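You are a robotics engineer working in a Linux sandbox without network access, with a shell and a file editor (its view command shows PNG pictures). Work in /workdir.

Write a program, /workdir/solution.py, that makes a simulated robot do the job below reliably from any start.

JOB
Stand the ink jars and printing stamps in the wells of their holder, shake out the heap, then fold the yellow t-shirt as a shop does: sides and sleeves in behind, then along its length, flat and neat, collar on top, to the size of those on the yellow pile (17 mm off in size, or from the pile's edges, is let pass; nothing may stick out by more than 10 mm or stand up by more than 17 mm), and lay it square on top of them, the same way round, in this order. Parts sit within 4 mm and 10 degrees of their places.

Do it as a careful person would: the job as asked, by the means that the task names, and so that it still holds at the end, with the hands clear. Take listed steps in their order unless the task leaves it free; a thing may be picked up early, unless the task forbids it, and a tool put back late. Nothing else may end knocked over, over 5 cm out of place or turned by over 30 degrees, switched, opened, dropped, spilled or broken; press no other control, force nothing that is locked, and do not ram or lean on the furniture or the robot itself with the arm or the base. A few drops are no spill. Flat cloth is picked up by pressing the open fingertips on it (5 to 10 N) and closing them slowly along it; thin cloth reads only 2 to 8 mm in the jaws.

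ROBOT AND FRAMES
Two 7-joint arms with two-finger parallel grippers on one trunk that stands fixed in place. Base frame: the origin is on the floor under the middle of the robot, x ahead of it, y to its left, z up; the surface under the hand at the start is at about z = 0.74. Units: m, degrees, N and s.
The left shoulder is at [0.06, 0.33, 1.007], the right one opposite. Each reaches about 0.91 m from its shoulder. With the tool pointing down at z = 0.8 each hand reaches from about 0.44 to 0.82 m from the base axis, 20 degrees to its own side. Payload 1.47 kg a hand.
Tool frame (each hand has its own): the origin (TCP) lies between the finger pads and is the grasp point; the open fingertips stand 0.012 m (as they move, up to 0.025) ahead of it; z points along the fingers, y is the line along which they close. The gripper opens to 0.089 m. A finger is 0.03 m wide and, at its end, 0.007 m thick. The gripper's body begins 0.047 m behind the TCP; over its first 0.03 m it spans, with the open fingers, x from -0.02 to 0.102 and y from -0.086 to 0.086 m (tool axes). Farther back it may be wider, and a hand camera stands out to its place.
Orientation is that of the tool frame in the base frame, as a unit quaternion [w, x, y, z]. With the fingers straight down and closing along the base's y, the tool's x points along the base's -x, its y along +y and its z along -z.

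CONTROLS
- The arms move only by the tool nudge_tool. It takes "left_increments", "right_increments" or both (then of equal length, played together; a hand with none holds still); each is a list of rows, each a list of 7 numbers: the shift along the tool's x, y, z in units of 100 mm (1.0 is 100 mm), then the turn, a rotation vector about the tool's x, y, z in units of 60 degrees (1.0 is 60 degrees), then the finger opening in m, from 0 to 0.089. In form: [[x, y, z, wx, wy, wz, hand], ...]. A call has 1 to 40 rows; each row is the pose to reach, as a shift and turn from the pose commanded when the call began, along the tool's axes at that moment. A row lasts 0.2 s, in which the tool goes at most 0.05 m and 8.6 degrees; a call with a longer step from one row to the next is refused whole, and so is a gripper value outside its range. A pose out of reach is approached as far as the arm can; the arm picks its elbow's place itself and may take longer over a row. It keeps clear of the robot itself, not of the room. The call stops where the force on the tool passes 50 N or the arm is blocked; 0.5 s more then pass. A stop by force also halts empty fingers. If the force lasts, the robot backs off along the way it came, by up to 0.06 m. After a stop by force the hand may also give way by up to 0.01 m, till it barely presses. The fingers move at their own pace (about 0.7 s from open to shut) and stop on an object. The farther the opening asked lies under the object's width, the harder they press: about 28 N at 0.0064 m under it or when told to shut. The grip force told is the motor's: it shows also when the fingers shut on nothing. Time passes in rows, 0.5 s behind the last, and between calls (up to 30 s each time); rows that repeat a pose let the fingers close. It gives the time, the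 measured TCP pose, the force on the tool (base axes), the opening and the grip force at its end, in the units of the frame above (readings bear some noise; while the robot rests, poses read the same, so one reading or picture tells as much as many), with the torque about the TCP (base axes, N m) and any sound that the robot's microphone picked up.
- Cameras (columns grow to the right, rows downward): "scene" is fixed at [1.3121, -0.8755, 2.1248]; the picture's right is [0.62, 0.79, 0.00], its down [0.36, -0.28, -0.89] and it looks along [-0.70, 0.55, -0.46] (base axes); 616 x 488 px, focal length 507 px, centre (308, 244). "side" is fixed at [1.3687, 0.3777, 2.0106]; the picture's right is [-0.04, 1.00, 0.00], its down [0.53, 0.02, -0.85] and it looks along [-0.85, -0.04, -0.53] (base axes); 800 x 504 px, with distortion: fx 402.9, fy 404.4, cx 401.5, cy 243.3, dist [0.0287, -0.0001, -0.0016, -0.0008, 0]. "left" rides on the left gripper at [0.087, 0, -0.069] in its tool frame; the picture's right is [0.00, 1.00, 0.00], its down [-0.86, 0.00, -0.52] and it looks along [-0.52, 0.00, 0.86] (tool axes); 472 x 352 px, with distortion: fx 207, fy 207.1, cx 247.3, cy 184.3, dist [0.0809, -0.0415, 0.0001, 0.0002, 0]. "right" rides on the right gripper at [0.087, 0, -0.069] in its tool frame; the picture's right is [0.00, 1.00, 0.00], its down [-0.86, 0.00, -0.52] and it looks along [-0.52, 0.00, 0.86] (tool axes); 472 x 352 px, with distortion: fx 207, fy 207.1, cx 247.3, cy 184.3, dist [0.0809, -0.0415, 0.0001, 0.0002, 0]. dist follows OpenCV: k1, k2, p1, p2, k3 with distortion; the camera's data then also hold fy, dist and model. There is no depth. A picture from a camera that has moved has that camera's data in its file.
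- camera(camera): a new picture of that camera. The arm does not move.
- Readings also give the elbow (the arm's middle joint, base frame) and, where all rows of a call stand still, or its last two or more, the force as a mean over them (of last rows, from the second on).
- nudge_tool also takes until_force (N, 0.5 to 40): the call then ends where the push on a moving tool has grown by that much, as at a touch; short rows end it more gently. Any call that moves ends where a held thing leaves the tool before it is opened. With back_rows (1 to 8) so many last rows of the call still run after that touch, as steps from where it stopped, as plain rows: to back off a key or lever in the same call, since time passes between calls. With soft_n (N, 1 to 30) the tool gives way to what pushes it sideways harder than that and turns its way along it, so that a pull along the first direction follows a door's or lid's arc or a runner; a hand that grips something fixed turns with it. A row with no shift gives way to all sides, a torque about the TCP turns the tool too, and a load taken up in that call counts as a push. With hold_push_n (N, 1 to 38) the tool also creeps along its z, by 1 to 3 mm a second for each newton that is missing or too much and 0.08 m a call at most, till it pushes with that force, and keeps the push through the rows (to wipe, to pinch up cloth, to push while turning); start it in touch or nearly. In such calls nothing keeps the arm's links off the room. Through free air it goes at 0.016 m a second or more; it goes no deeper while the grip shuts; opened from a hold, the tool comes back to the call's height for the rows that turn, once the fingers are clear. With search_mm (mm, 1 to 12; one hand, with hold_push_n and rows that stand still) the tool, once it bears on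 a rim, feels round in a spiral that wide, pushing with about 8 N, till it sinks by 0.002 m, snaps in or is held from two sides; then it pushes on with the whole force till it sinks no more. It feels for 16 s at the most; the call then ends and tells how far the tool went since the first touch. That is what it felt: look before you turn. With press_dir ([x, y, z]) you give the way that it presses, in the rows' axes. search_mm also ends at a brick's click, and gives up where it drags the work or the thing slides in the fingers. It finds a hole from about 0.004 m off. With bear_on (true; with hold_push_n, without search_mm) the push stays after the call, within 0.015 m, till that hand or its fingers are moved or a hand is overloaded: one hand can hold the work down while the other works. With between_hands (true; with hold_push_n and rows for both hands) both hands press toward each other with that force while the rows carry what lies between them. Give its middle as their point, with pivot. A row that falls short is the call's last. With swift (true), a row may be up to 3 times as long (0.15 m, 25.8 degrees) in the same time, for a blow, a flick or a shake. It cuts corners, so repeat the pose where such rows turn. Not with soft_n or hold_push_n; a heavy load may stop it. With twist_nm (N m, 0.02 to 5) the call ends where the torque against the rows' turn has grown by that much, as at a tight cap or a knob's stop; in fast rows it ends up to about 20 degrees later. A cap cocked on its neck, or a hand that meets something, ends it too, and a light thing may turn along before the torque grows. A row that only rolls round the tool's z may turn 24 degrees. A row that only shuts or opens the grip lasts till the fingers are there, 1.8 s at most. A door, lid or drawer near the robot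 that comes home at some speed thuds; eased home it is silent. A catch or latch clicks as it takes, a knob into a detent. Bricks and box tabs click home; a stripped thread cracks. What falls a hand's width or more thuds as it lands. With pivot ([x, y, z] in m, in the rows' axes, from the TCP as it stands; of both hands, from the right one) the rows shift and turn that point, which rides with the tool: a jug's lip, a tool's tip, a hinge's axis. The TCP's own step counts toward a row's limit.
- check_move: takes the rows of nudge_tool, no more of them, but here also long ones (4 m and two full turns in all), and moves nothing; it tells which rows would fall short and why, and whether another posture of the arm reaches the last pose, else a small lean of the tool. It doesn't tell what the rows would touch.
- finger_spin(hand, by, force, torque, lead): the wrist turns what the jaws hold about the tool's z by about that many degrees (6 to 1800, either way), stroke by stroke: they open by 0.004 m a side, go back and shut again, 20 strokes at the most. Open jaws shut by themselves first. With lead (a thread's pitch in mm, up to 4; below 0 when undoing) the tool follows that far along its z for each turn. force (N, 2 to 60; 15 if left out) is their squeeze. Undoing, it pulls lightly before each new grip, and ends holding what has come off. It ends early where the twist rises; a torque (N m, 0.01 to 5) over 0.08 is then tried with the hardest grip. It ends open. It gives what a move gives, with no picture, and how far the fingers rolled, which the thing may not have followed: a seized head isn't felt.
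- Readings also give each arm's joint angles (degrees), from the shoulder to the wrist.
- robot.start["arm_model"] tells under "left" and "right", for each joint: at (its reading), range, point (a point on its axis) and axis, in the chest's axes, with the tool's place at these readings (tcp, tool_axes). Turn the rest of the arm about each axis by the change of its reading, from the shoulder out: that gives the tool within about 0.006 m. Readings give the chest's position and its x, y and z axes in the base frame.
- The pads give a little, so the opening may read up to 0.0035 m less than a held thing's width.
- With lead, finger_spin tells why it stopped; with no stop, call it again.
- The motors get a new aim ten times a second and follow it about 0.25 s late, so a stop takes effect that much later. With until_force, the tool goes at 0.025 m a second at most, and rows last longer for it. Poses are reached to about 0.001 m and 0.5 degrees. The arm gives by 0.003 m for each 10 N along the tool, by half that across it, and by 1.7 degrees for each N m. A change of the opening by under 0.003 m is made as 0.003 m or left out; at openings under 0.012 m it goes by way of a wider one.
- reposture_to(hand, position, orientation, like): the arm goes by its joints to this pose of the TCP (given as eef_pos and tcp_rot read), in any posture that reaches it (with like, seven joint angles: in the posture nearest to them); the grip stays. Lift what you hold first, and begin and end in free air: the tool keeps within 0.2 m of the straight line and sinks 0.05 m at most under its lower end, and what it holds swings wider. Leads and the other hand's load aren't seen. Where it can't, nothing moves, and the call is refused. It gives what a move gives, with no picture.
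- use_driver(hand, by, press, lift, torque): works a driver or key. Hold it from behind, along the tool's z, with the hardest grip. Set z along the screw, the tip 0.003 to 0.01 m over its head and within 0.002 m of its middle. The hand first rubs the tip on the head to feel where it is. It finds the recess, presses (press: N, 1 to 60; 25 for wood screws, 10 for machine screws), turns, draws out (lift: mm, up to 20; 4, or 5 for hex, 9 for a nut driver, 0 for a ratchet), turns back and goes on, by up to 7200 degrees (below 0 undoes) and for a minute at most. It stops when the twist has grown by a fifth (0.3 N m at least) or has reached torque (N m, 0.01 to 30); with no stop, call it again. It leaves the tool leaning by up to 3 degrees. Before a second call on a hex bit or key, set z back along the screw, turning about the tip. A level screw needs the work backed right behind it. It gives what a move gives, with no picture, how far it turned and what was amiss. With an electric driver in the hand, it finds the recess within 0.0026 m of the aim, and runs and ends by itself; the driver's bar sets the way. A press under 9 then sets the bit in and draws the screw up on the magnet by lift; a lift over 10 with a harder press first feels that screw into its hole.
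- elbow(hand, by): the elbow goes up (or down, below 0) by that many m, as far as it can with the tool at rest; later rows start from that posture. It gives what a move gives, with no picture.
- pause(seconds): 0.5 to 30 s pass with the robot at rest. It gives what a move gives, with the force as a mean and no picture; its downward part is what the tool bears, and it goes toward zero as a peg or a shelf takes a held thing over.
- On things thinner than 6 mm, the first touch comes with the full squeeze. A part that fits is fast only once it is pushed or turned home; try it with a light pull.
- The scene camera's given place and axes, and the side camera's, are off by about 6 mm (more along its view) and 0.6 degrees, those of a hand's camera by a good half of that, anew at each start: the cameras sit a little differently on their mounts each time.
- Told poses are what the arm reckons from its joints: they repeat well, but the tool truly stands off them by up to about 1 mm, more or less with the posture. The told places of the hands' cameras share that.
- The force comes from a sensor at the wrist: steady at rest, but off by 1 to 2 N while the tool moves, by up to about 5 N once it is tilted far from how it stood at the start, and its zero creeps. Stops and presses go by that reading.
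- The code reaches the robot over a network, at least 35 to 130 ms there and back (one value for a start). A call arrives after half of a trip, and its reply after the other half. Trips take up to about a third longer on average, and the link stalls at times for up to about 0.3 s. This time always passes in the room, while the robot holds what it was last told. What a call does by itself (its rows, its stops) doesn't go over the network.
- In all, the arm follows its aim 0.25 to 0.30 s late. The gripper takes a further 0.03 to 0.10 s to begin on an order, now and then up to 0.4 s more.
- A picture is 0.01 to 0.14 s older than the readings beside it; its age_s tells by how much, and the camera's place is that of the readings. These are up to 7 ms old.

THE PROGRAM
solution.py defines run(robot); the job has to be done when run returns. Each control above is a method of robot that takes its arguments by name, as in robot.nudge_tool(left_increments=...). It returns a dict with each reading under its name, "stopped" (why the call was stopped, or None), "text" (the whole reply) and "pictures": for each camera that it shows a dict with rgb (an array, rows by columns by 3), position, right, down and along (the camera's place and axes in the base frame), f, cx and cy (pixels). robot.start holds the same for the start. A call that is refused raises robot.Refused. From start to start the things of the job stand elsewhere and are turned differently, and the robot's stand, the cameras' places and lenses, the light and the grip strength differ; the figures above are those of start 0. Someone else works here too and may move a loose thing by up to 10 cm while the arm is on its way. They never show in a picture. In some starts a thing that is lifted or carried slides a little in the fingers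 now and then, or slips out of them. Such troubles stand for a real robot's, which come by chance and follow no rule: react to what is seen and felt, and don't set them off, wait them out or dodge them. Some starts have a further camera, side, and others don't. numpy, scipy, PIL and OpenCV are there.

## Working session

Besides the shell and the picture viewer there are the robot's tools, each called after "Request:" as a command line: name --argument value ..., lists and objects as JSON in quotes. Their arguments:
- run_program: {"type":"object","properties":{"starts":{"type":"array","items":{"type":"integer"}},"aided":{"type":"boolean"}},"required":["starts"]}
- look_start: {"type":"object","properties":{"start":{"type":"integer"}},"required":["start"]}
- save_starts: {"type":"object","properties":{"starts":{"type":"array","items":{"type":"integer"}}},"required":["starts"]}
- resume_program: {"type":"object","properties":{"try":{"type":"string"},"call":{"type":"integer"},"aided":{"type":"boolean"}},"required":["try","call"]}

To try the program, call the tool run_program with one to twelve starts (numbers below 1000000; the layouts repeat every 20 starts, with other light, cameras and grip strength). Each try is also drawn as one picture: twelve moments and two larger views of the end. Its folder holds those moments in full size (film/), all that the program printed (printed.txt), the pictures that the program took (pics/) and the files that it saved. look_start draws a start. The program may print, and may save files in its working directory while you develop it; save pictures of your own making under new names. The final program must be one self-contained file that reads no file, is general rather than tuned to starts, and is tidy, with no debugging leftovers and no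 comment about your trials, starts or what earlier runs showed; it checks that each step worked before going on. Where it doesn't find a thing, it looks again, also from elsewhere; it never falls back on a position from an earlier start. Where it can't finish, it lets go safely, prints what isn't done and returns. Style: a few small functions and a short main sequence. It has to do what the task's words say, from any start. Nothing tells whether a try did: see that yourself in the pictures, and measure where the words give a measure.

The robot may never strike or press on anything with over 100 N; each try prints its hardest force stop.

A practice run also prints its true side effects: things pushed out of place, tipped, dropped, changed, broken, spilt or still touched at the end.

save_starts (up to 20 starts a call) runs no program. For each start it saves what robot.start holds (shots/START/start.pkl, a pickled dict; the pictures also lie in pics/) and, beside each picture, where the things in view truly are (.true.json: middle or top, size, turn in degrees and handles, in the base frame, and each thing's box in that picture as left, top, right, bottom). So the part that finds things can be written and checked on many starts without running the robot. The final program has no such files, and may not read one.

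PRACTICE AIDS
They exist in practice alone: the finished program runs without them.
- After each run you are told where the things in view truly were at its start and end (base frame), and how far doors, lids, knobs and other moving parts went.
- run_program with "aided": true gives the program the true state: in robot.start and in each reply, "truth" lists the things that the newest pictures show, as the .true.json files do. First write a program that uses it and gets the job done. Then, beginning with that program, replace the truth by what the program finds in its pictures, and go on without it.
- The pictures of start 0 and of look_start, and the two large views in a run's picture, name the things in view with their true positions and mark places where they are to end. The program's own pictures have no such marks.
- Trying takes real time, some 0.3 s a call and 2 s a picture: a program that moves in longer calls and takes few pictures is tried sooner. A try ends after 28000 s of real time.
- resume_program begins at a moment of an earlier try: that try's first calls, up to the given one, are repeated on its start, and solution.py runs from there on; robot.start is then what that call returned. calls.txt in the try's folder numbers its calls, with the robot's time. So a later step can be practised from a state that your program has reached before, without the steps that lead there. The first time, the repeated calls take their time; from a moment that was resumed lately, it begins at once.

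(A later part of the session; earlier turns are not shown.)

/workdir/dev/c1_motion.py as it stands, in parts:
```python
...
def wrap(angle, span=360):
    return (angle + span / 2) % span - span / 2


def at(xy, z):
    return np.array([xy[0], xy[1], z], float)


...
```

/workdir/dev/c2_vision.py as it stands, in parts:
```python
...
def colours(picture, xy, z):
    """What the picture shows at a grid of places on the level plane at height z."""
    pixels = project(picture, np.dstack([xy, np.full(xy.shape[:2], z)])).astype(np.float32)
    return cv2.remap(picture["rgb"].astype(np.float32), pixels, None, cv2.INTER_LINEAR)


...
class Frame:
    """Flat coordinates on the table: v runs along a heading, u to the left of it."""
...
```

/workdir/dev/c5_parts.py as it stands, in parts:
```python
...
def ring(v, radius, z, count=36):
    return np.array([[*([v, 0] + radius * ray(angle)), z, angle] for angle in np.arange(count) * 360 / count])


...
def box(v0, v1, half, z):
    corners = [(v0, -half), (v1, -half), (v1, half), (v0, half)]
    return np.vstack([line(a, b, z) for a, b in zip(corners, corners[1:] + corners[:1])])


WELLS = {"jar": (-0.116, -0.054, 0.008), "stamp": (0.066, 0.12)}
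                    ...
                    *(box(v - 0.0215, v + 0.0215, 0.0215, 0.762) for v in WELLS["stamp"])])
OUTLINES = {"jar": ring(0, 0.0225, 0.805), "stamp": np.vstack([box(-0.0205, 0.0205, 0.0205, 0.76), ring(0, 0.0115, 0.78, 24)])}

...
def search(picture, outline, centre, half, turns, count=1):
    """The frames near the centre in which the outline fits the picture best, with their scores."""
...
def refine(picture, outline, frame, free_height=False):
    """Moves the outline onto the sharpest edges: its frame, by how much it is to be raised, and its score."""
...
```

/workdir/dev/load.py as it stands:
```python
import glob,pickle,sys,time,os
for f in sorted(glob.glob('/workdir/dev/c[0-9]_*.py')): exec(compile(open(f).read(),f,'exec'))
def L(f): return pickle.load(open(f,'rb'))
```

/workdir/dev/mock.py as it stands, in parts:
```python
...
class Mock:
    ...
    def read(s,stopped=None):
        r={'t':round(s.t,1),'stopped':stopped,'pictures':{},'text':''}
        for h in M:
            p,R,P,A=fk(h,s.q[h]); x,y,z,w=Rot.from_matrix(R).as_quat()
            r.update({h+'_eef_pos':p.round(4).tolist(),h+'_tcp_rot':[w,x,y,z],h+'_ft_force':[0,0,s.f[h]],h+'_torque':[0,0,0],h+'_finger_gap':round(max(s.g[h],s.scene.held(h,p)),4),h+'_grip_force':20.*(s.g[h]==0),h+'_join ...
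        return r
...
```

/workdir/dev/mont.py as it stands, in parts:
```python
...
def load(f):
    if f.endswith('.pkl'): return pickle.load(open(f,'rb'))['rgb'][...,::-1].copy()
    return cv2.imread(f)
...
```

View /workdir/v/a.png

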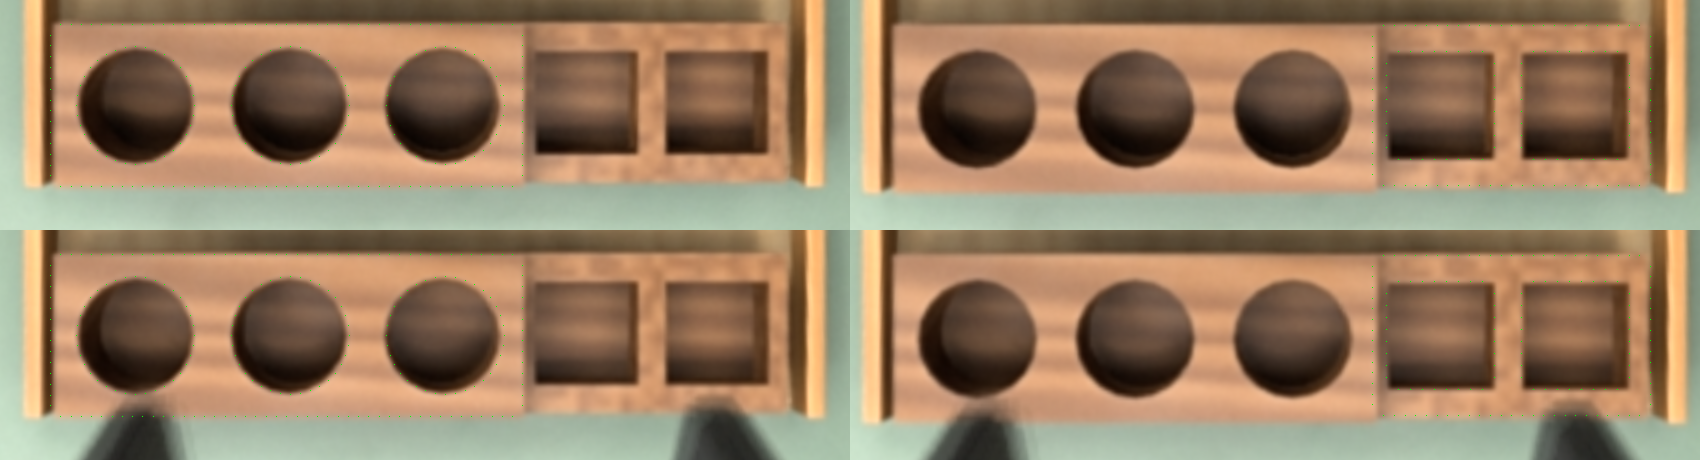

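```bash
cd /workdir; python3 - <<'E'
s=open('dev/c5_parts.py').read()
a=s.index('WELLS ='); b=s.index('OUTLINES')
s=s[:a]+'''WELLS = {"jar": (-0.1157, -0.0543, 0.0072), "stamp": (0.0662, 0.12)}
HOLDER = np.vstack([box(-0.1487, 0.04, 0.0328, 0.769), box(0.04, 0.149, 0.0328, 0.762), *(ring(v, 0.023, 0.769) for v in WELLS["jar"]),
                    *(box(v - 0.0212, v + 0.0212, 0.0212, 0.762) for v in WELLS["stamp"])])
'''+s[b:]
open('dev/c5_parts.py','w').write(s)
E
cat > dev/t2.py <<'E'
exec(open('/workdir/dev/load.py').read())
acc=[];accj=[]
for d in sorted(glob.glob('/workdir/runs/012_*')):
    p=L(glob.glob(d+f'/*rawo1.pkl')[0])
    (f,s),=search(p,HOLDER,np.array([0.44,0.24]),0.2,range(-6,7,3),1)
    g,dz,s3=refine(p,HOLDER,f,True); p['position']=p['position']-at(g.origin-[0.44,0.2455],dz)
    out=d[-7:]
    for kind,name,n,turns in (('jar','fabric ink jar',3,[0]),('stamp','printing stamp',2,range(0,90,6))):
        T=np.array([x['centre'][:2] for x in p['all'] if x['name']==name])
        F=search(p,OUTLINES[kind],np.array([0.44,0.18]),0.26,turns,n+2); out+=' | '
        for f,s in F:
            g,_,s3=refine(p,OUTLINES[kind],f); e=g.origin-T[np.linalg.norm(T-g.origin,axis=1).argmin()]
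            out+=' %.2f/%.2f'%(s,s3)+('(%.1f,%.1f%s)'%(*e*1000,'' if kind=='jar' else ',%.0f'%wrap(g.course,90)) if np.linalg.norm(e)<0.01 else 'x')
    print(out)
    xy=Frame((0.544,0.133),0).xy(*np.meshgrid(np.arange(-0.04,0.04,0.0004),np.arange(-0.07,0.07,0.0004),indexing='ij'))
    acc.append([colours(p,xy,z) for z in (0.754,0.76,0.78,0.786)])
im=(np.hstack(np.mean(acc,0))*1.4).clip(0,255).astype(np.uint8)[...,::-1].copy()
for r in OUTLINES['stamp']:
  for c in (-0.028,0.028):
    for j in (0,1): im[int(round((r[1]+0.04)/0.0004)),int(round((r[0]+c+0.07)/0.0004))+350*(j+2*(r[2]>0.77))]=(0,255,0)
cv2.imwrite('/workdir/v/a.png',im)
E
python3 dev/t2.py
```

```text
start10 |  0.68/0.66(-1.2,3.0) 0.66/0.67(1.5,2.5) 0.55/0.62(2.4,2.1) 0.48/0.50x 0.43/0.55x |  0.51/0.55(-0.6,1.0,0) 0.48/0.53(0.4,1.1,0) 0.43/0.55x 0.41/0.58x
start11 |  0.68/0.66(-1.2,3.1) 0.66/0.67(1.6,2.9) 0.51/0.59(2.5,2.3) 0.50/0.49x 0.45/0.55x |  0.63/0.58(-1.6,0.6,-1) 0.50/0.55(-0.1,-0.8,1) 0.43/0.52x 0.42/0.55x
start12 |  0.68/0.72(0.2,2.7) 0.65/0.69(2.5,2.4) 0.54/0.67(2.9,1.4) 0.46/0.55x 0.41/0.54x |  0.48/0.58x 0.46/0.53(0.1,1.4,2) 0.45/0.48x 0.45/0.49(0.1,1.3,1)
start13 |  0.73/0.71(1.2,2.8) 0.70/0.69(-1.1,2.8) 0.53/0.64(2.1,2.3) 0.44/0.57x 0.44/0.45x |  0.48/0.47(0.2,1.2,1) 0.46/0.49(1.1,0.3,-1) 0.45/0.51x 0.45/0.56x
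start14 |  0.76/0.71(-1.1,2.1) 0.67/0.71(1.4,2.7) 0.52/0.68(1.8,2.0) 0.42/0.57x 0.41/0.46x |  0.50/0.57(0.5,-0.7,1) 0.47/0.51(-0.6,-0.2,-1) 0.44/0.51x 0.43/0.55x
start15 |  0.71/0.75(-0.4,2.4) 0.71/0.73(2.2,2.8) 0.52/0.67(2.5,1.8) 0.48/0.52x 0.47/0.57x |  0.48/0.56(0.7,-0.1,6) 0.47/0.57x 0.47/0.53x 0.44/0.52(-0.2,1.2,-0)
start17 |  0.70/0.73(1.3,2.7) 0.67/0.67(-0.4,3.0) 0.53/0.62(2.7,1.5) 0.51/0.52x 0.50/0.50x |  0.54/0.55(0.3,-0.2,0) 0.49/0.55(-0.6,1.0,-2) 0.46/0.53x 0.43/0.59x
start18 |  0.70/0.67(1.1,2.6) 0.68/0.67(-1.2,2.5) 0.48/0.53x 0.48/0.43x 0.43/0.55(3.0,2.5) |  0.54/0.50(-1.8,1.3,1) 0.47/0.46(-0.1,-0.1,1) 0.46/0.51x 0.41/0.54x
_start4 |  0.69/0.71(1.7,3.0) 0.67/0.70(-1.0,3.2) 0.50/0.62(2.9,2.5) 0.45/0.44x 0.43/0.52x |  0.50/0.50(-0.5,1.3,1) 0.48/0.54(0.1,1.0,1) 0.44/0.48x 0.42/0.56x
_start7 |  0.70/0.71(-0.0,2.8) 0.69/0.73(2.2,2.2) 0.55/0.67(2.9,1.0) 0.49/0.49x 0.46/0.52x |  0.47/0.52x 0.46/0.53(2.0,1.3,1) 0.44/0.50(1.3,1.4,2) 0.43/0.58x
_start8 |  0.69/0.70(1.8,2.5) 0.68/0.72(-0.2,2.8) 0.55/0.67(2.3,2.0) 0.45/0.62x 0.41/0.49x |  0.48/0.60x 0.47/0.55(0.9,1.2,-0) 0.44/0.53x 0.43/0.50(-0.1,1.6,1)
_start9 |  0.71/0.69(-0.9,2.5) 0.69/0.69(1.5,2.8) 0.53/0.61(2.2,2.1) 0.46/0.53x 0.46/0.43x |  0.49/0.57x 0.49/0.49(0.7,0.9,-1) 0.44/0.49x 0.42/0.49(-0.2,-1.1,1)
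```

View /workdir/v/a.png

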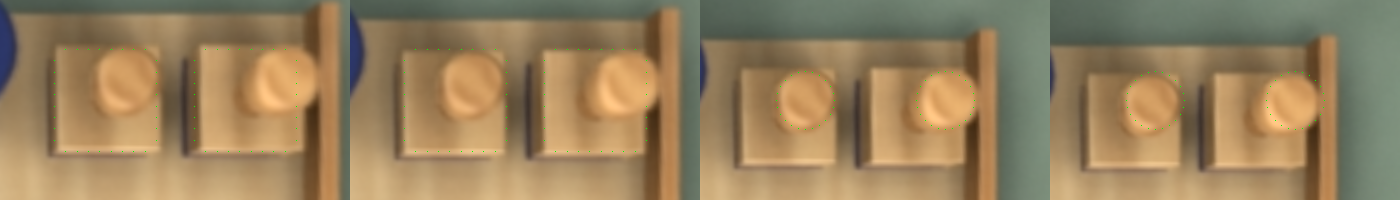

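```bash
cd /workdir; sed -i 's/"jar": ring(0, 0.0225, 0.805)/"jar": ring(0, 0.0228, 0.8)/' dev/c5_parts.py; cat > dev/t3.py <<'E'
exec(open('/workdir/dev/load.py').read())
G=(np.indices((5,5)).transpose(1,2,0)-2)
def col(p,xy,z,s): 
    r,g,b=np.median(colours(p,np.array(xy)+G*s,z).reshape(-1,3),0); return '%3d %.2f %.2f'%(r,r/g,b/g)
for d in sorted(glob.glob('/workdir/runs/012_*')):
    p=L(glob.glob(d+f'/*rawo1.pkl')[0])
    (f,s),=search(p,HOLDER,np.array([0.44,0.24]),0.2,range(-6,7,3),1)
    g,dz,s3=refine(p,HOLDER,f,True); p['position']=p['position']-at(g.origin-[0.44,0.2455],dz)
    print(d[-7:],'lid',col(p,(0.383,0.14),0.805,0.005),'knob',col(p,(0.516,0.133),0.78,0.003),'base',col(p,(0.503,0.146),0.76,0.002),'board',col(p,(0.5,0.175),0.745,0.003),'holder',col(p,(0.533,0.246),0.762,0.002),'well',col(p,(0.506,0.246),0.762,0.005),'table',col(p,(0.5,0.05),0.74,0.003), [tuple((1000*(refine(p,OUTLINES['jar'],Frame(c,0))[0].origin-c)).round(1).tolist()) for c in ((0.315,0.128),(0.383,0.14),(0.451,0.128))])
for f in sorted(glob.glob('/workdir/runs/012_*/*rawo[34].pkl'))[::3]:
    p=L(f); T=[x for x in p['all'] if x['name']=='ink holder'][0]
    F=search(p,HOLDER,np.array([0.44,0.2]),0.28,range(-30,31,3),2); g,dz,s=refine(p,HOLDER,F[0][0],True)
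    print(f[18:],[round(s,2) for _,s in F],(1000*(g.origin-T['centre'][:2])).round(1),round(g.course-T['yaw']-90,1),round(dz*1000,1),round(s,2))
E
python3 dev/t3.py
```

```text
start10 lid  45 0.78 1.93 knob 175 1.33 0.63 base 145 1.27 0.67 board 159 1.20 0.70 holder 119 1.40 0.66 well  66 1.42 0.70 table  72 0.84 0.91 [(-0.2, -0.1), (-0.1, 0.5), (-0.8, 1.6)]
start11 lid  53 0.83 1.92 knob 198 1.35 0.63 base 167 1.29 0.67 board 171 1.21 0.72 holder 137 1.45 0.68 well  81 1.44 0.69 table  85 0.89 0.88 [(-0.7, 0.6), (0.2, 1.4), (-1.0, 1.6)]
start12 lid  29 0.88 1.76 knob 132 1.47 0.57 base 116 1.36 0.62 board 139 1.28 0.67 holder 106 1.46 0.67 well  75 1.43 0.72 table  66 0.92 0.82 [(0.0, -0.5), (0.6, 0.3), (0.5, 0.6)]
start13 lid  27 0.83 1.84 knob 131 1.39 0.60 base 129 1.30 0.66 board 152 1.21 0.70 holder 112 1.41 0.71 well  85 1.37 0.77 table  68 0.89 0.86 [(-0.7, 0.5), (-0.1, 1.2), (-0.6, 0.8)]
start14 lid  28 0.79 1.99 knob 134 1.31 0.67 base 123 1.23 0.72 board 141 1.14 0.77 holder 105 1.33 0.78 well  74 1.30 0.87 table  69 0.85 0.94 [(-1.1, 0.2), (-0.2, 0.8), (-0.7, -0.3)]
start15 lid  30 0.85 1.71 knob 141 1.36 0.60 base 134 1.29 0.65 board 157 1.20 0.70 holder 118 1.40 0.72 well  87 1.33 0.79 table  79 0.89 0.85 [(-0.5, -0.0), (0.6, 1.2), (-0.1, 0.3)]
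start17 lid  29 0.78 1.92 knob 144 1.33 0.62 base  98 1.25 0.68 board 103 1.18 0.72 holder  89 1.41 0.66 well  42 1.54 0.64 table  65 0.84 0.88 [(-0.3, -0.4), (-0.2, 1.1), (-0.3, 1.2)]
start18 lid  39 0.80 1.88 knob 135 1.29 0.65 base 107 1.21 0.69 board 107 1.16 0.74 holder  89 1.38 0.69 well  50 1.39 0.66 table  68 0.83 0.91 [(-0.1, 0.7), (-0.5, 0.9), (-0.9, 0.7)]
_start4 lid  31 0.87 1.78 knob 132 1.42 0.62 base 124 1.33 0.66 board 134 1.24 0.73 holder 101 1.44 0.72 well  72 1.38 0.78 table  69 0.91 0.88 [(0.1, 0.7), (0.5, 1.6), (-0.7, 1.4)]
_start7 lid  36 0.79 1.80 knob 155 1.27 0.62 base 153 1.18 0.68 board 174 1.12 0.73 holder 130 1.29 0.74 well  99 1.27 0.79 table  82 0.83 0.88 [(0.2, -0.8), (0.6, 0.3), (0.6, 0.1)]
_start8 lid  27 0.88 1.88 knob 136 1.40 0.61 base 134 1.33 0.66 board 161 1.22 0.71 holder 120 1.41 0.72 well  92 1.39 0.79 table  69 0.90 0.86 [(-0.6, 0.2), (-0.0, 0.6), (0.1, 0.8)]
_start9 lid  42 0.84 1.78 knob 163 1.29 0.65 base 141 1.20 0.71 board 173 1.13 0.76 holder 133 1.32 0.76 well  93 1.25 0.84 table  88 0.85 0.92 [(-0.8, 0.4), (0.1, 1.2), (-0.6, 0.3)]
start10/shot_003_rawo3.pkl [np.float64(0.64), np.float64(0.39)] [-3.5  1.4] 0.0 -0.5 0.65
start11/shot_003_rawo3.pkl [np.float64(0.52), np.float64(0.35)] [-0.1  0.2] 0.1 1.9 0.58
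start12/shot_007_rawo3.pkl [np.float64(0.53), np.float64(0.33)] [-1.3  3.9] 0.2 0.8 0.54
start13/shot_003_rawo3.pkl [np.float64(0.5), np.float64(0.33)] [-2.3  2.5] -0.1 0.6 0.51
start15/shot_003_rawo3.pkl [np.float64(0.42), np.float64(0.33)] [-0.  0.] -0.1 5.9 0.55
start17/shot_003_rawo3.pkl [np.float64(0.5), np.float64(0.34)] [0.6 0.9] 0.2 2.0 0.55
start18/shot_003_rawo3.pkl [np.float64(0.48), np.float64(0.38)] [-2.4 -3. ] -0.3 7.6 0.59
start4/shot_007_rawo3.pkl [np.float64(0.51), np.float64(0.32)] [-6.   1.3] -0.1 -3.0 0.54
start7/shot_003_rawo3.pkl [np.float64(0.5), np.float64(0.36)] [-7.5 -0.4] 1.0 3.1 0.55
start8/shot_007_rawo3.pkl [np.float64(0.51), np.float64(0.33)] [-1.2  3.8] 0.2 2.1 0.56
start9/shot_003_rawo3.pkl [np.float64(0.42), np.float64(0.34)] [-2.1  2.2] -0.2 6.7 0.51
```

```bash
cd /workdir; grep -h '^lower' runs/012_start{4,8,12,15}/log.txt; grep -A12 -m1 '^search' runs/012_start8/log.txt | cut -c1-200 | head -14; python3 - <<'E'
exec(open('/workdir/dev/load.py').read())
T=[]
for f in ['012_start4','012_start12','012_start17','012_start9']:
  for g in sorted(glob.glob(f'/workdir/runs/{f}/*pile0.pkl'))[1:2]:
    p=L(g); s=max((x for x in p['all'] if x['name'].startswith('fold')),key=lambda x:x['centre'][2])
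    xy=Frame(s['centre'][:2],s['yaw']+90).xy(*np.meshgrid(np.arange(0.14,-0.14,-0.0008),np.arange(0.15,-0.15,-0.0008)))
    im=(colours(p,xy,0.772)*1.3).clip(0,255).astype(np.uint8)[...,::-1].copy()
    cv2.rectangle(im,(int((0.14-0.0945)/0.0008),int((0.15-0.1145)/0.0008)),(int((0.14+0.0945)/0.0008),int((0.15+0.1145)/0.0008)),(0,0,255),1); T.append(im)
cv2.imwrite('/workdir/v/a.png',np.hstack(T))
E
```

```text
lower True 0.0214 [-0.9  0.4  0.3]
lower True 0.0058 [-0.3  0.3  0.9]
lower True 0.0026 [0.  0.3 0.7]
lower True 0.0048 [0.  0.4 0.8]
lower True 0.0044 [ 0.  -0.1  0.9]
lower True 0.0208 [-0.7  0.9  0. ]
lower True 0.0211 [-0.3 -0.2 -1. ]
lower True 0.0213 [-0.5 -0.1  0.3]
lower True 0.0175 [-0.3 -0.2 -0.6]
lower True 0.0165 [-0.1  0.1  0.4]
lower True 0.006 [-0.5  0.5  0.9]
lower True 0.0025 [-0.3 -0.1  0.4]
lower True 0.0019 [-0.5 -0.1  0.3]
lower True 0.015 [ 0.1 -0.2  0. ]
lower True 0.0059 [ 0.  -0.4  0.5]
lower True 0.0211 [-1.6  0.   1. ]
lower True 0.0033 [-0.7  0.6  1. ]
lower True 0.0035 [-0.2  0.1  1.1]
lower True 0.0155 [ 1.8 -0.2  0.3]
lower True 0.0048 [0.6 0.1 0.2]
search stopped in row 3 (left hand): it sank and bears again, or is held from two sides; the commanded pose is now the measured one 0.0044 [-0.0005  0.0001] t: 25.0
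left_eef_pos: [0.3228, 0.2445, 0.8116]
left_tcp_rot: [0.003, 1.0, 0.0, 0.0]
left_ft_force: [-0.7, 0.4, 0.1]
left_mean force: [-1.31, 0.88, 3.04]
left_torque: [0.01, -0.06, -0.01]
left_finger_gap: 0.0449
left_grip_force: 27.6
left_joint angles: [27.2, -21.1, -11.0, 166.9, -6.5, 33.9, 22.3]
left_elbow: [0.0129, 0.365, 1.2991]
right_eef_pos: [0.42, -0.4997, 1.012]
right_tcp_rot: [0.0, 1.0, 0.
  [15 2s t=26.6 ] L[0.323,0.245,0.87] g0.0609 F[-0.4,-0.1,-0.4] q[26,-32,-9,163,-6,49,23]
```

View /workdir/v/a.png

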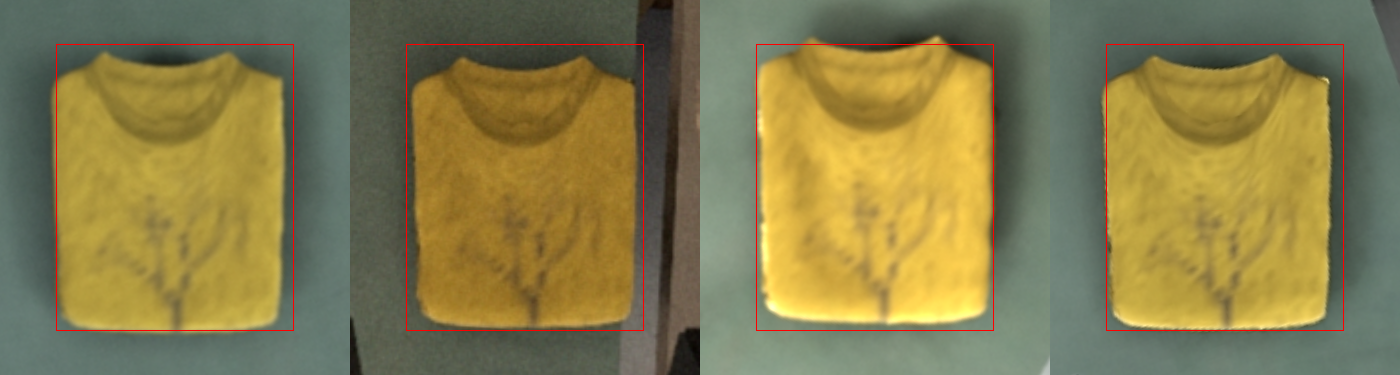

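```bash
cd /workdir; for n in 8 3; do grep '^  \[' runs/009_start$n/log.txt | sed -n '10,22p' | cut -c1-215; ls runs/009_start$n/film | tr '\n' ' '; echo; done; python3 - <<'E'
import cv2,glob,numpy as np
R=[]
for n in (8,3):
    F=sorted(glob.glob(f'/workdir/runs/009_start{n}/film/*'))[7:12]
    R.append(np.hstack([cv2.resize(cv2.imread(f),(340,270),interpolation=cv2.INTER_AREA) for f in F]))
cv2.imwrite('/workdir/v/a.png',np.vstack(R))
E
```

```text
  [12 12s t=19.1 ] L[0.266,-0.048,0.766] g0.0401 F[-0.8,-0.2,5.1] q[45,15,15,138,-8,28,75] R[0.383,-0.234,0.768] g0.0408 F[-1.8,-0.1,7.3] q[16,0,1,156,1,23,-14]
  [13 100s t=26.5 ] L[0.266,-0.048,0.768] g0.0027 F[0.2,-1.2,5.1] q[45,15,16,138,-8,28,74] R[0.384,-0.232,0.77] g0.0027 F[-0.6,1.1,6.9] q[16,0,1,156,0,23,-13]
  [14 48s t=30.7 ] L[0.433,-0.09,1.144] g0.0027 F[0.0,-0.2,-0.5] q[39,17,11,68,1,91,139] R[0.435,-0.314,1.143] g0.0027 F[0.1,0.2,-0.7] q[22,-19,-18,106,0,92,-85]
  [15 59s t=37.4 stopped in row 26 (left hand): the force on the tool changed by as muc] L[0.435,0.051,1.145] g0.0027 F[-0.1,-1.7,-0.2] q[31,0,6,88,1,92,126] R[0.435,-0.453,1.144] g0.0027 F[0.0,1.4,-0.3] q[16,-16,-2
  [16 22s t=39.1 ] L[0.435,0.051,1.11] g0.0027 F[-0.2,-0.2,-0.5] q[30,-2,7,95,0,86,126] R[0.435,-0.451,1.112] g0.0031 F[0.3,-0.2,0.0] q[15,-18,-27,109,-8,87,-100]
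  [17 42s t=44.3 ] L[0.27,0.048,0.774] g0.0027 F[-0.1,-0.1,0.1] q[38,2,16,154,-1,25,144] R[0.27,-0.448,0.773] g0.0031 F[0.1,0.2,0.0] q[-1,-21,-37,173,-28,28,-101]
  [18 14s t=46.0 ] L[0.248,0.048,0.824] g0.0296 F[0.0,-0.2,-0.3] q[40,-11,17,155,6,36,142] R[0.249,-0.448,0.824] g0.0296 F[0.2,0.0,0.1] q[-6,-41,-33,173,-28,49,-103]
  [19 6s t=47.7 ] L[0.248,0.047,0.904] g0.0296 F[-0.1,-0.1,0.0] q[42,-22,14,149,7,52,141] R[0.249,-0.448,0.894] g0.0887 F[0.0,0.1,0.1] q[-5,-52,-27,166,-22,67,-103]
  [20 4s t=51.1 ] L[0.401,0.26,1.025] g0.0296 F[-0.4,0.0,0.3] q[7,-26,4,132,2,74,10]
  [21 4s t=54.2 ] R[0.415,-0.21,1.246] g0.0887 F[0.0,0.1,0.0] q[-2,-33,16,108,3,80,13]
  [23 3s t=57.2 ] R[0.479,0.112,0.882] g0.0887 F[-0.2,0.1,0.2] q[51,31,-6,89,3,60,28]
  [24 3s t=58.7 ] L[0.387,0.165,0.956] g0.0296 F[-0.2,0.0,0.0] q[10,-20,15,138,6,61,31]
00_0s.png 01_7s.png 02_13s.png 03_13s.png 04_18s.png 05_26s.png 06_37s.png 07_44s.png 08_51s.png 09_51s.png 10_57s.png 11_59s.png 
  [12 10s t=18.6 ] L[0.259,-0.048,0.768] g0.0412 F[-0.4,-0.6,6.1] q[57,13,5,139,-2,27,-86] R[0.374,-0.236,0.767] g0.0405 F[-1.9,0.5,7.0] q[19,-1,-2,158,0,22,10]
  [13 115s t=26.0 ] L[0.26,-0.048,0.77] g0.0036 F[1.3,-0.6,6.8] q[57,13,5,139,-2,27,-86] R[0.375,-0.236,0.768] g0.0036 F[0.1,1.6,5.6] q[19,-1,-2,158,0,22,10]
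  [14 40s t=29.4 ] L[0.436,-0.089,1.14] g0.0025 F[0.0,0.0,-0.6] q[46,18,0,67,4,92,-44] R[0.436,-0.314,1.142] g0.0029 F[0.0,0.3,-0.2] q[29,-20,-24,106,-2,92,-83]
  [15 43s t=35.5 stopped in row 24 (left hand): the force on the tool changed by as muc] L[0.435,0.038,1.145] g0.0025 F[0.0,-1.2,0.2] q[40,1,-3,87,1,92,-53] R[0.435,-0.44,1.145] g0.0032 F[0.1,1.4,-0.2] q[27,-19,-35,
  [16 27s t=37.9 ] L[0.435,0.037,1.109] g0.0025 F[0.1,-0.2,0.0] q[39,0,-1,93,0,87,-52] R[0.435,-0.437,1.11] g0.004 F[0.0,0.1,0.3] q[25,-20,-32,110,-11,87,-95]
  [17 64s t=44.0 ] L[0.27,0.035,0.774] g0.0025 F[0.3,0.1,0.4] q[45,3,10,151,-1,25,-35] R[0.271,-0.438,0.775] g0.004 F[0.1,0.1,0.1] q[7,-23,-44,172,-32,31,-95]
  [18 16s t=45.8 ] L[0.247,0.035,0.824] g0.0304 F[0.0,0.4,0.1] q[46,-8,12,152,3,36,-35] R[0.25,-0.438,0.825] g0.0296 F[-0.1,-0.2,-0.1] q[2,-44,-39,172,-33,53,-95]
  [19 3s t=47.5 ] L[0.248,0.034,0.905] g0.0304 F[0.0,0.2,0.2] q[51,-19,7,146,3,52,-35] R[0.248,-0.437,0.896] g0.0883 F[0.1,0.1,0.1] q[2,-55,-31,166,-26,71,-96]
  [20 2s t=49.4 ] L[0.4,0.26,1.025] g0.0304 F[0.0,-0.1,0.1] q[4,-26,6,132,3,74,9]
  [21 4s t=53.2 ] R[0.414,-0.21,1.246] g0.0883 F[0.2,0.0,-0.4] q[-2,-33,16,108,3,80,13]
  [23 3s t=55.8 ] R[0.379,0.062,0.883] g0.0883 F[-0.2,0.1,0.1] q[23,14,30,116,-9,52,29]
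  [24 2s t=57.7 stopped in row 5 (left hand): the force on the tool passed its limit a] L[0.474,0.141,0.914] g0.0289 F[0.0,0.0,0.6] q[5,1,19,126,1,54,49]
00_0s.png 01_8s.png 02_13s.png 03_13s.png 04_19s.png 05_26s.png 06_36s.png 07_44s.png 08_49s.png 09_49s.png 10_56s.png 11_58s.png 
```

View /workdir/v/a.png

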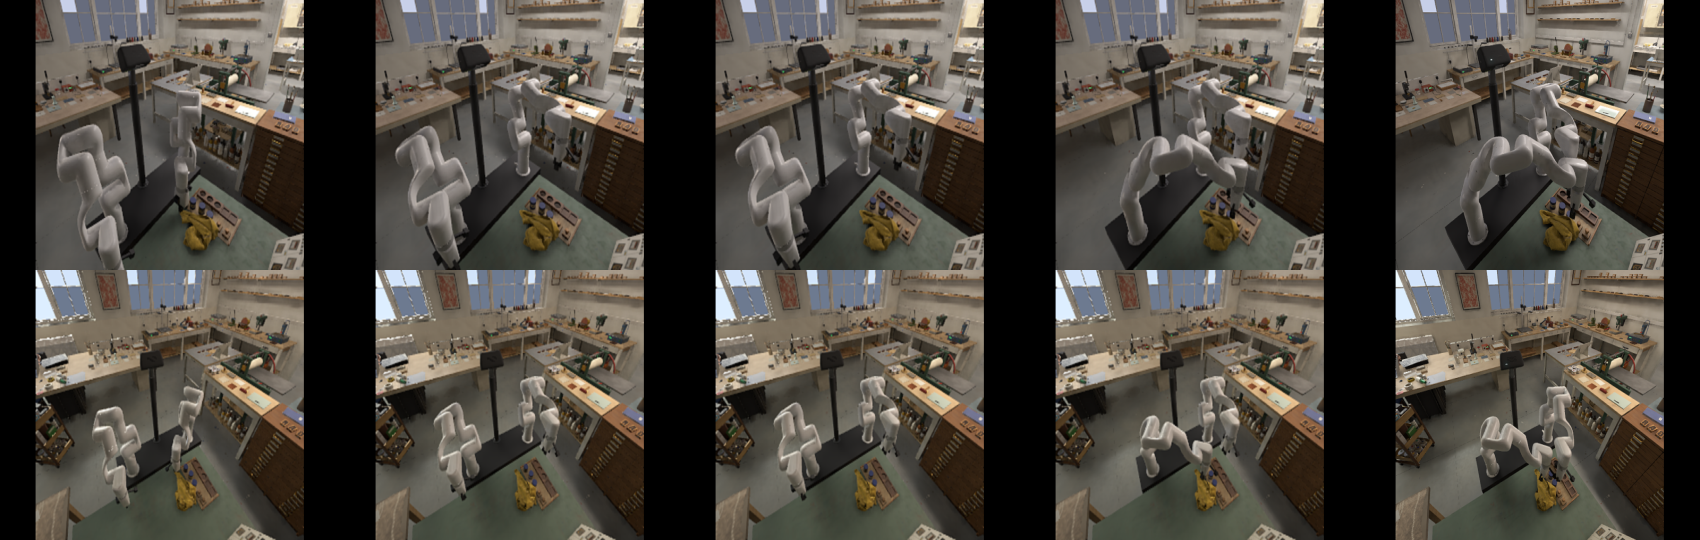

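```bash
cd /workdir; ls; ls dev; wc -l dev/*.py
```

```text
dev
pics
runs
shots
solution.py
start0
v
base.py
c1_motion.py
c2_vision.py
c3_cloth.py
c4_pile.py
c5_parts.py
d0_dev.py
e1.py
e2.py
e3.py
e4.py
e5.py
e6.py
e7.py
e8.py
kin.py
load.py
m2.py
m3.py
m4.py
mk.py
mock.py
mont.py
old_c3_007.py
omont.py
sheet.py
t1.py
t2.py
t3.py
   174 dev/base.py
   167 dev/c1_motion.py
   109 dev/c2_vision.py
   203 dev/c3_cloth.py
    70 dev/c4_pile.py
    68 dev/c5_parts.py
    43 dev/d0_dev.py
    33 dev/e1.py
   134 dev/e2.py
    82 dev/e3.py
    63 dev/e4.py
    63 dev/e5.py
    18 dev/e6.py
    28 dev/e7.py
    49 dev/e8.py
    40 dev/kin.py
     3 dev/load.py
    30 dev/m2.py
    27 dev/m3.py
    15 dev/m4.py
     5 dev/mk.py
    74 dev/mock.py
    13 dev/mont.py
   138 dev/old_c3_007.py
    28 dev/omont.py
    44 dev/sheet.py
    17 dev/t1.py
    21 dev/t2.py
    13 dev/t3.py
  1772 total
```

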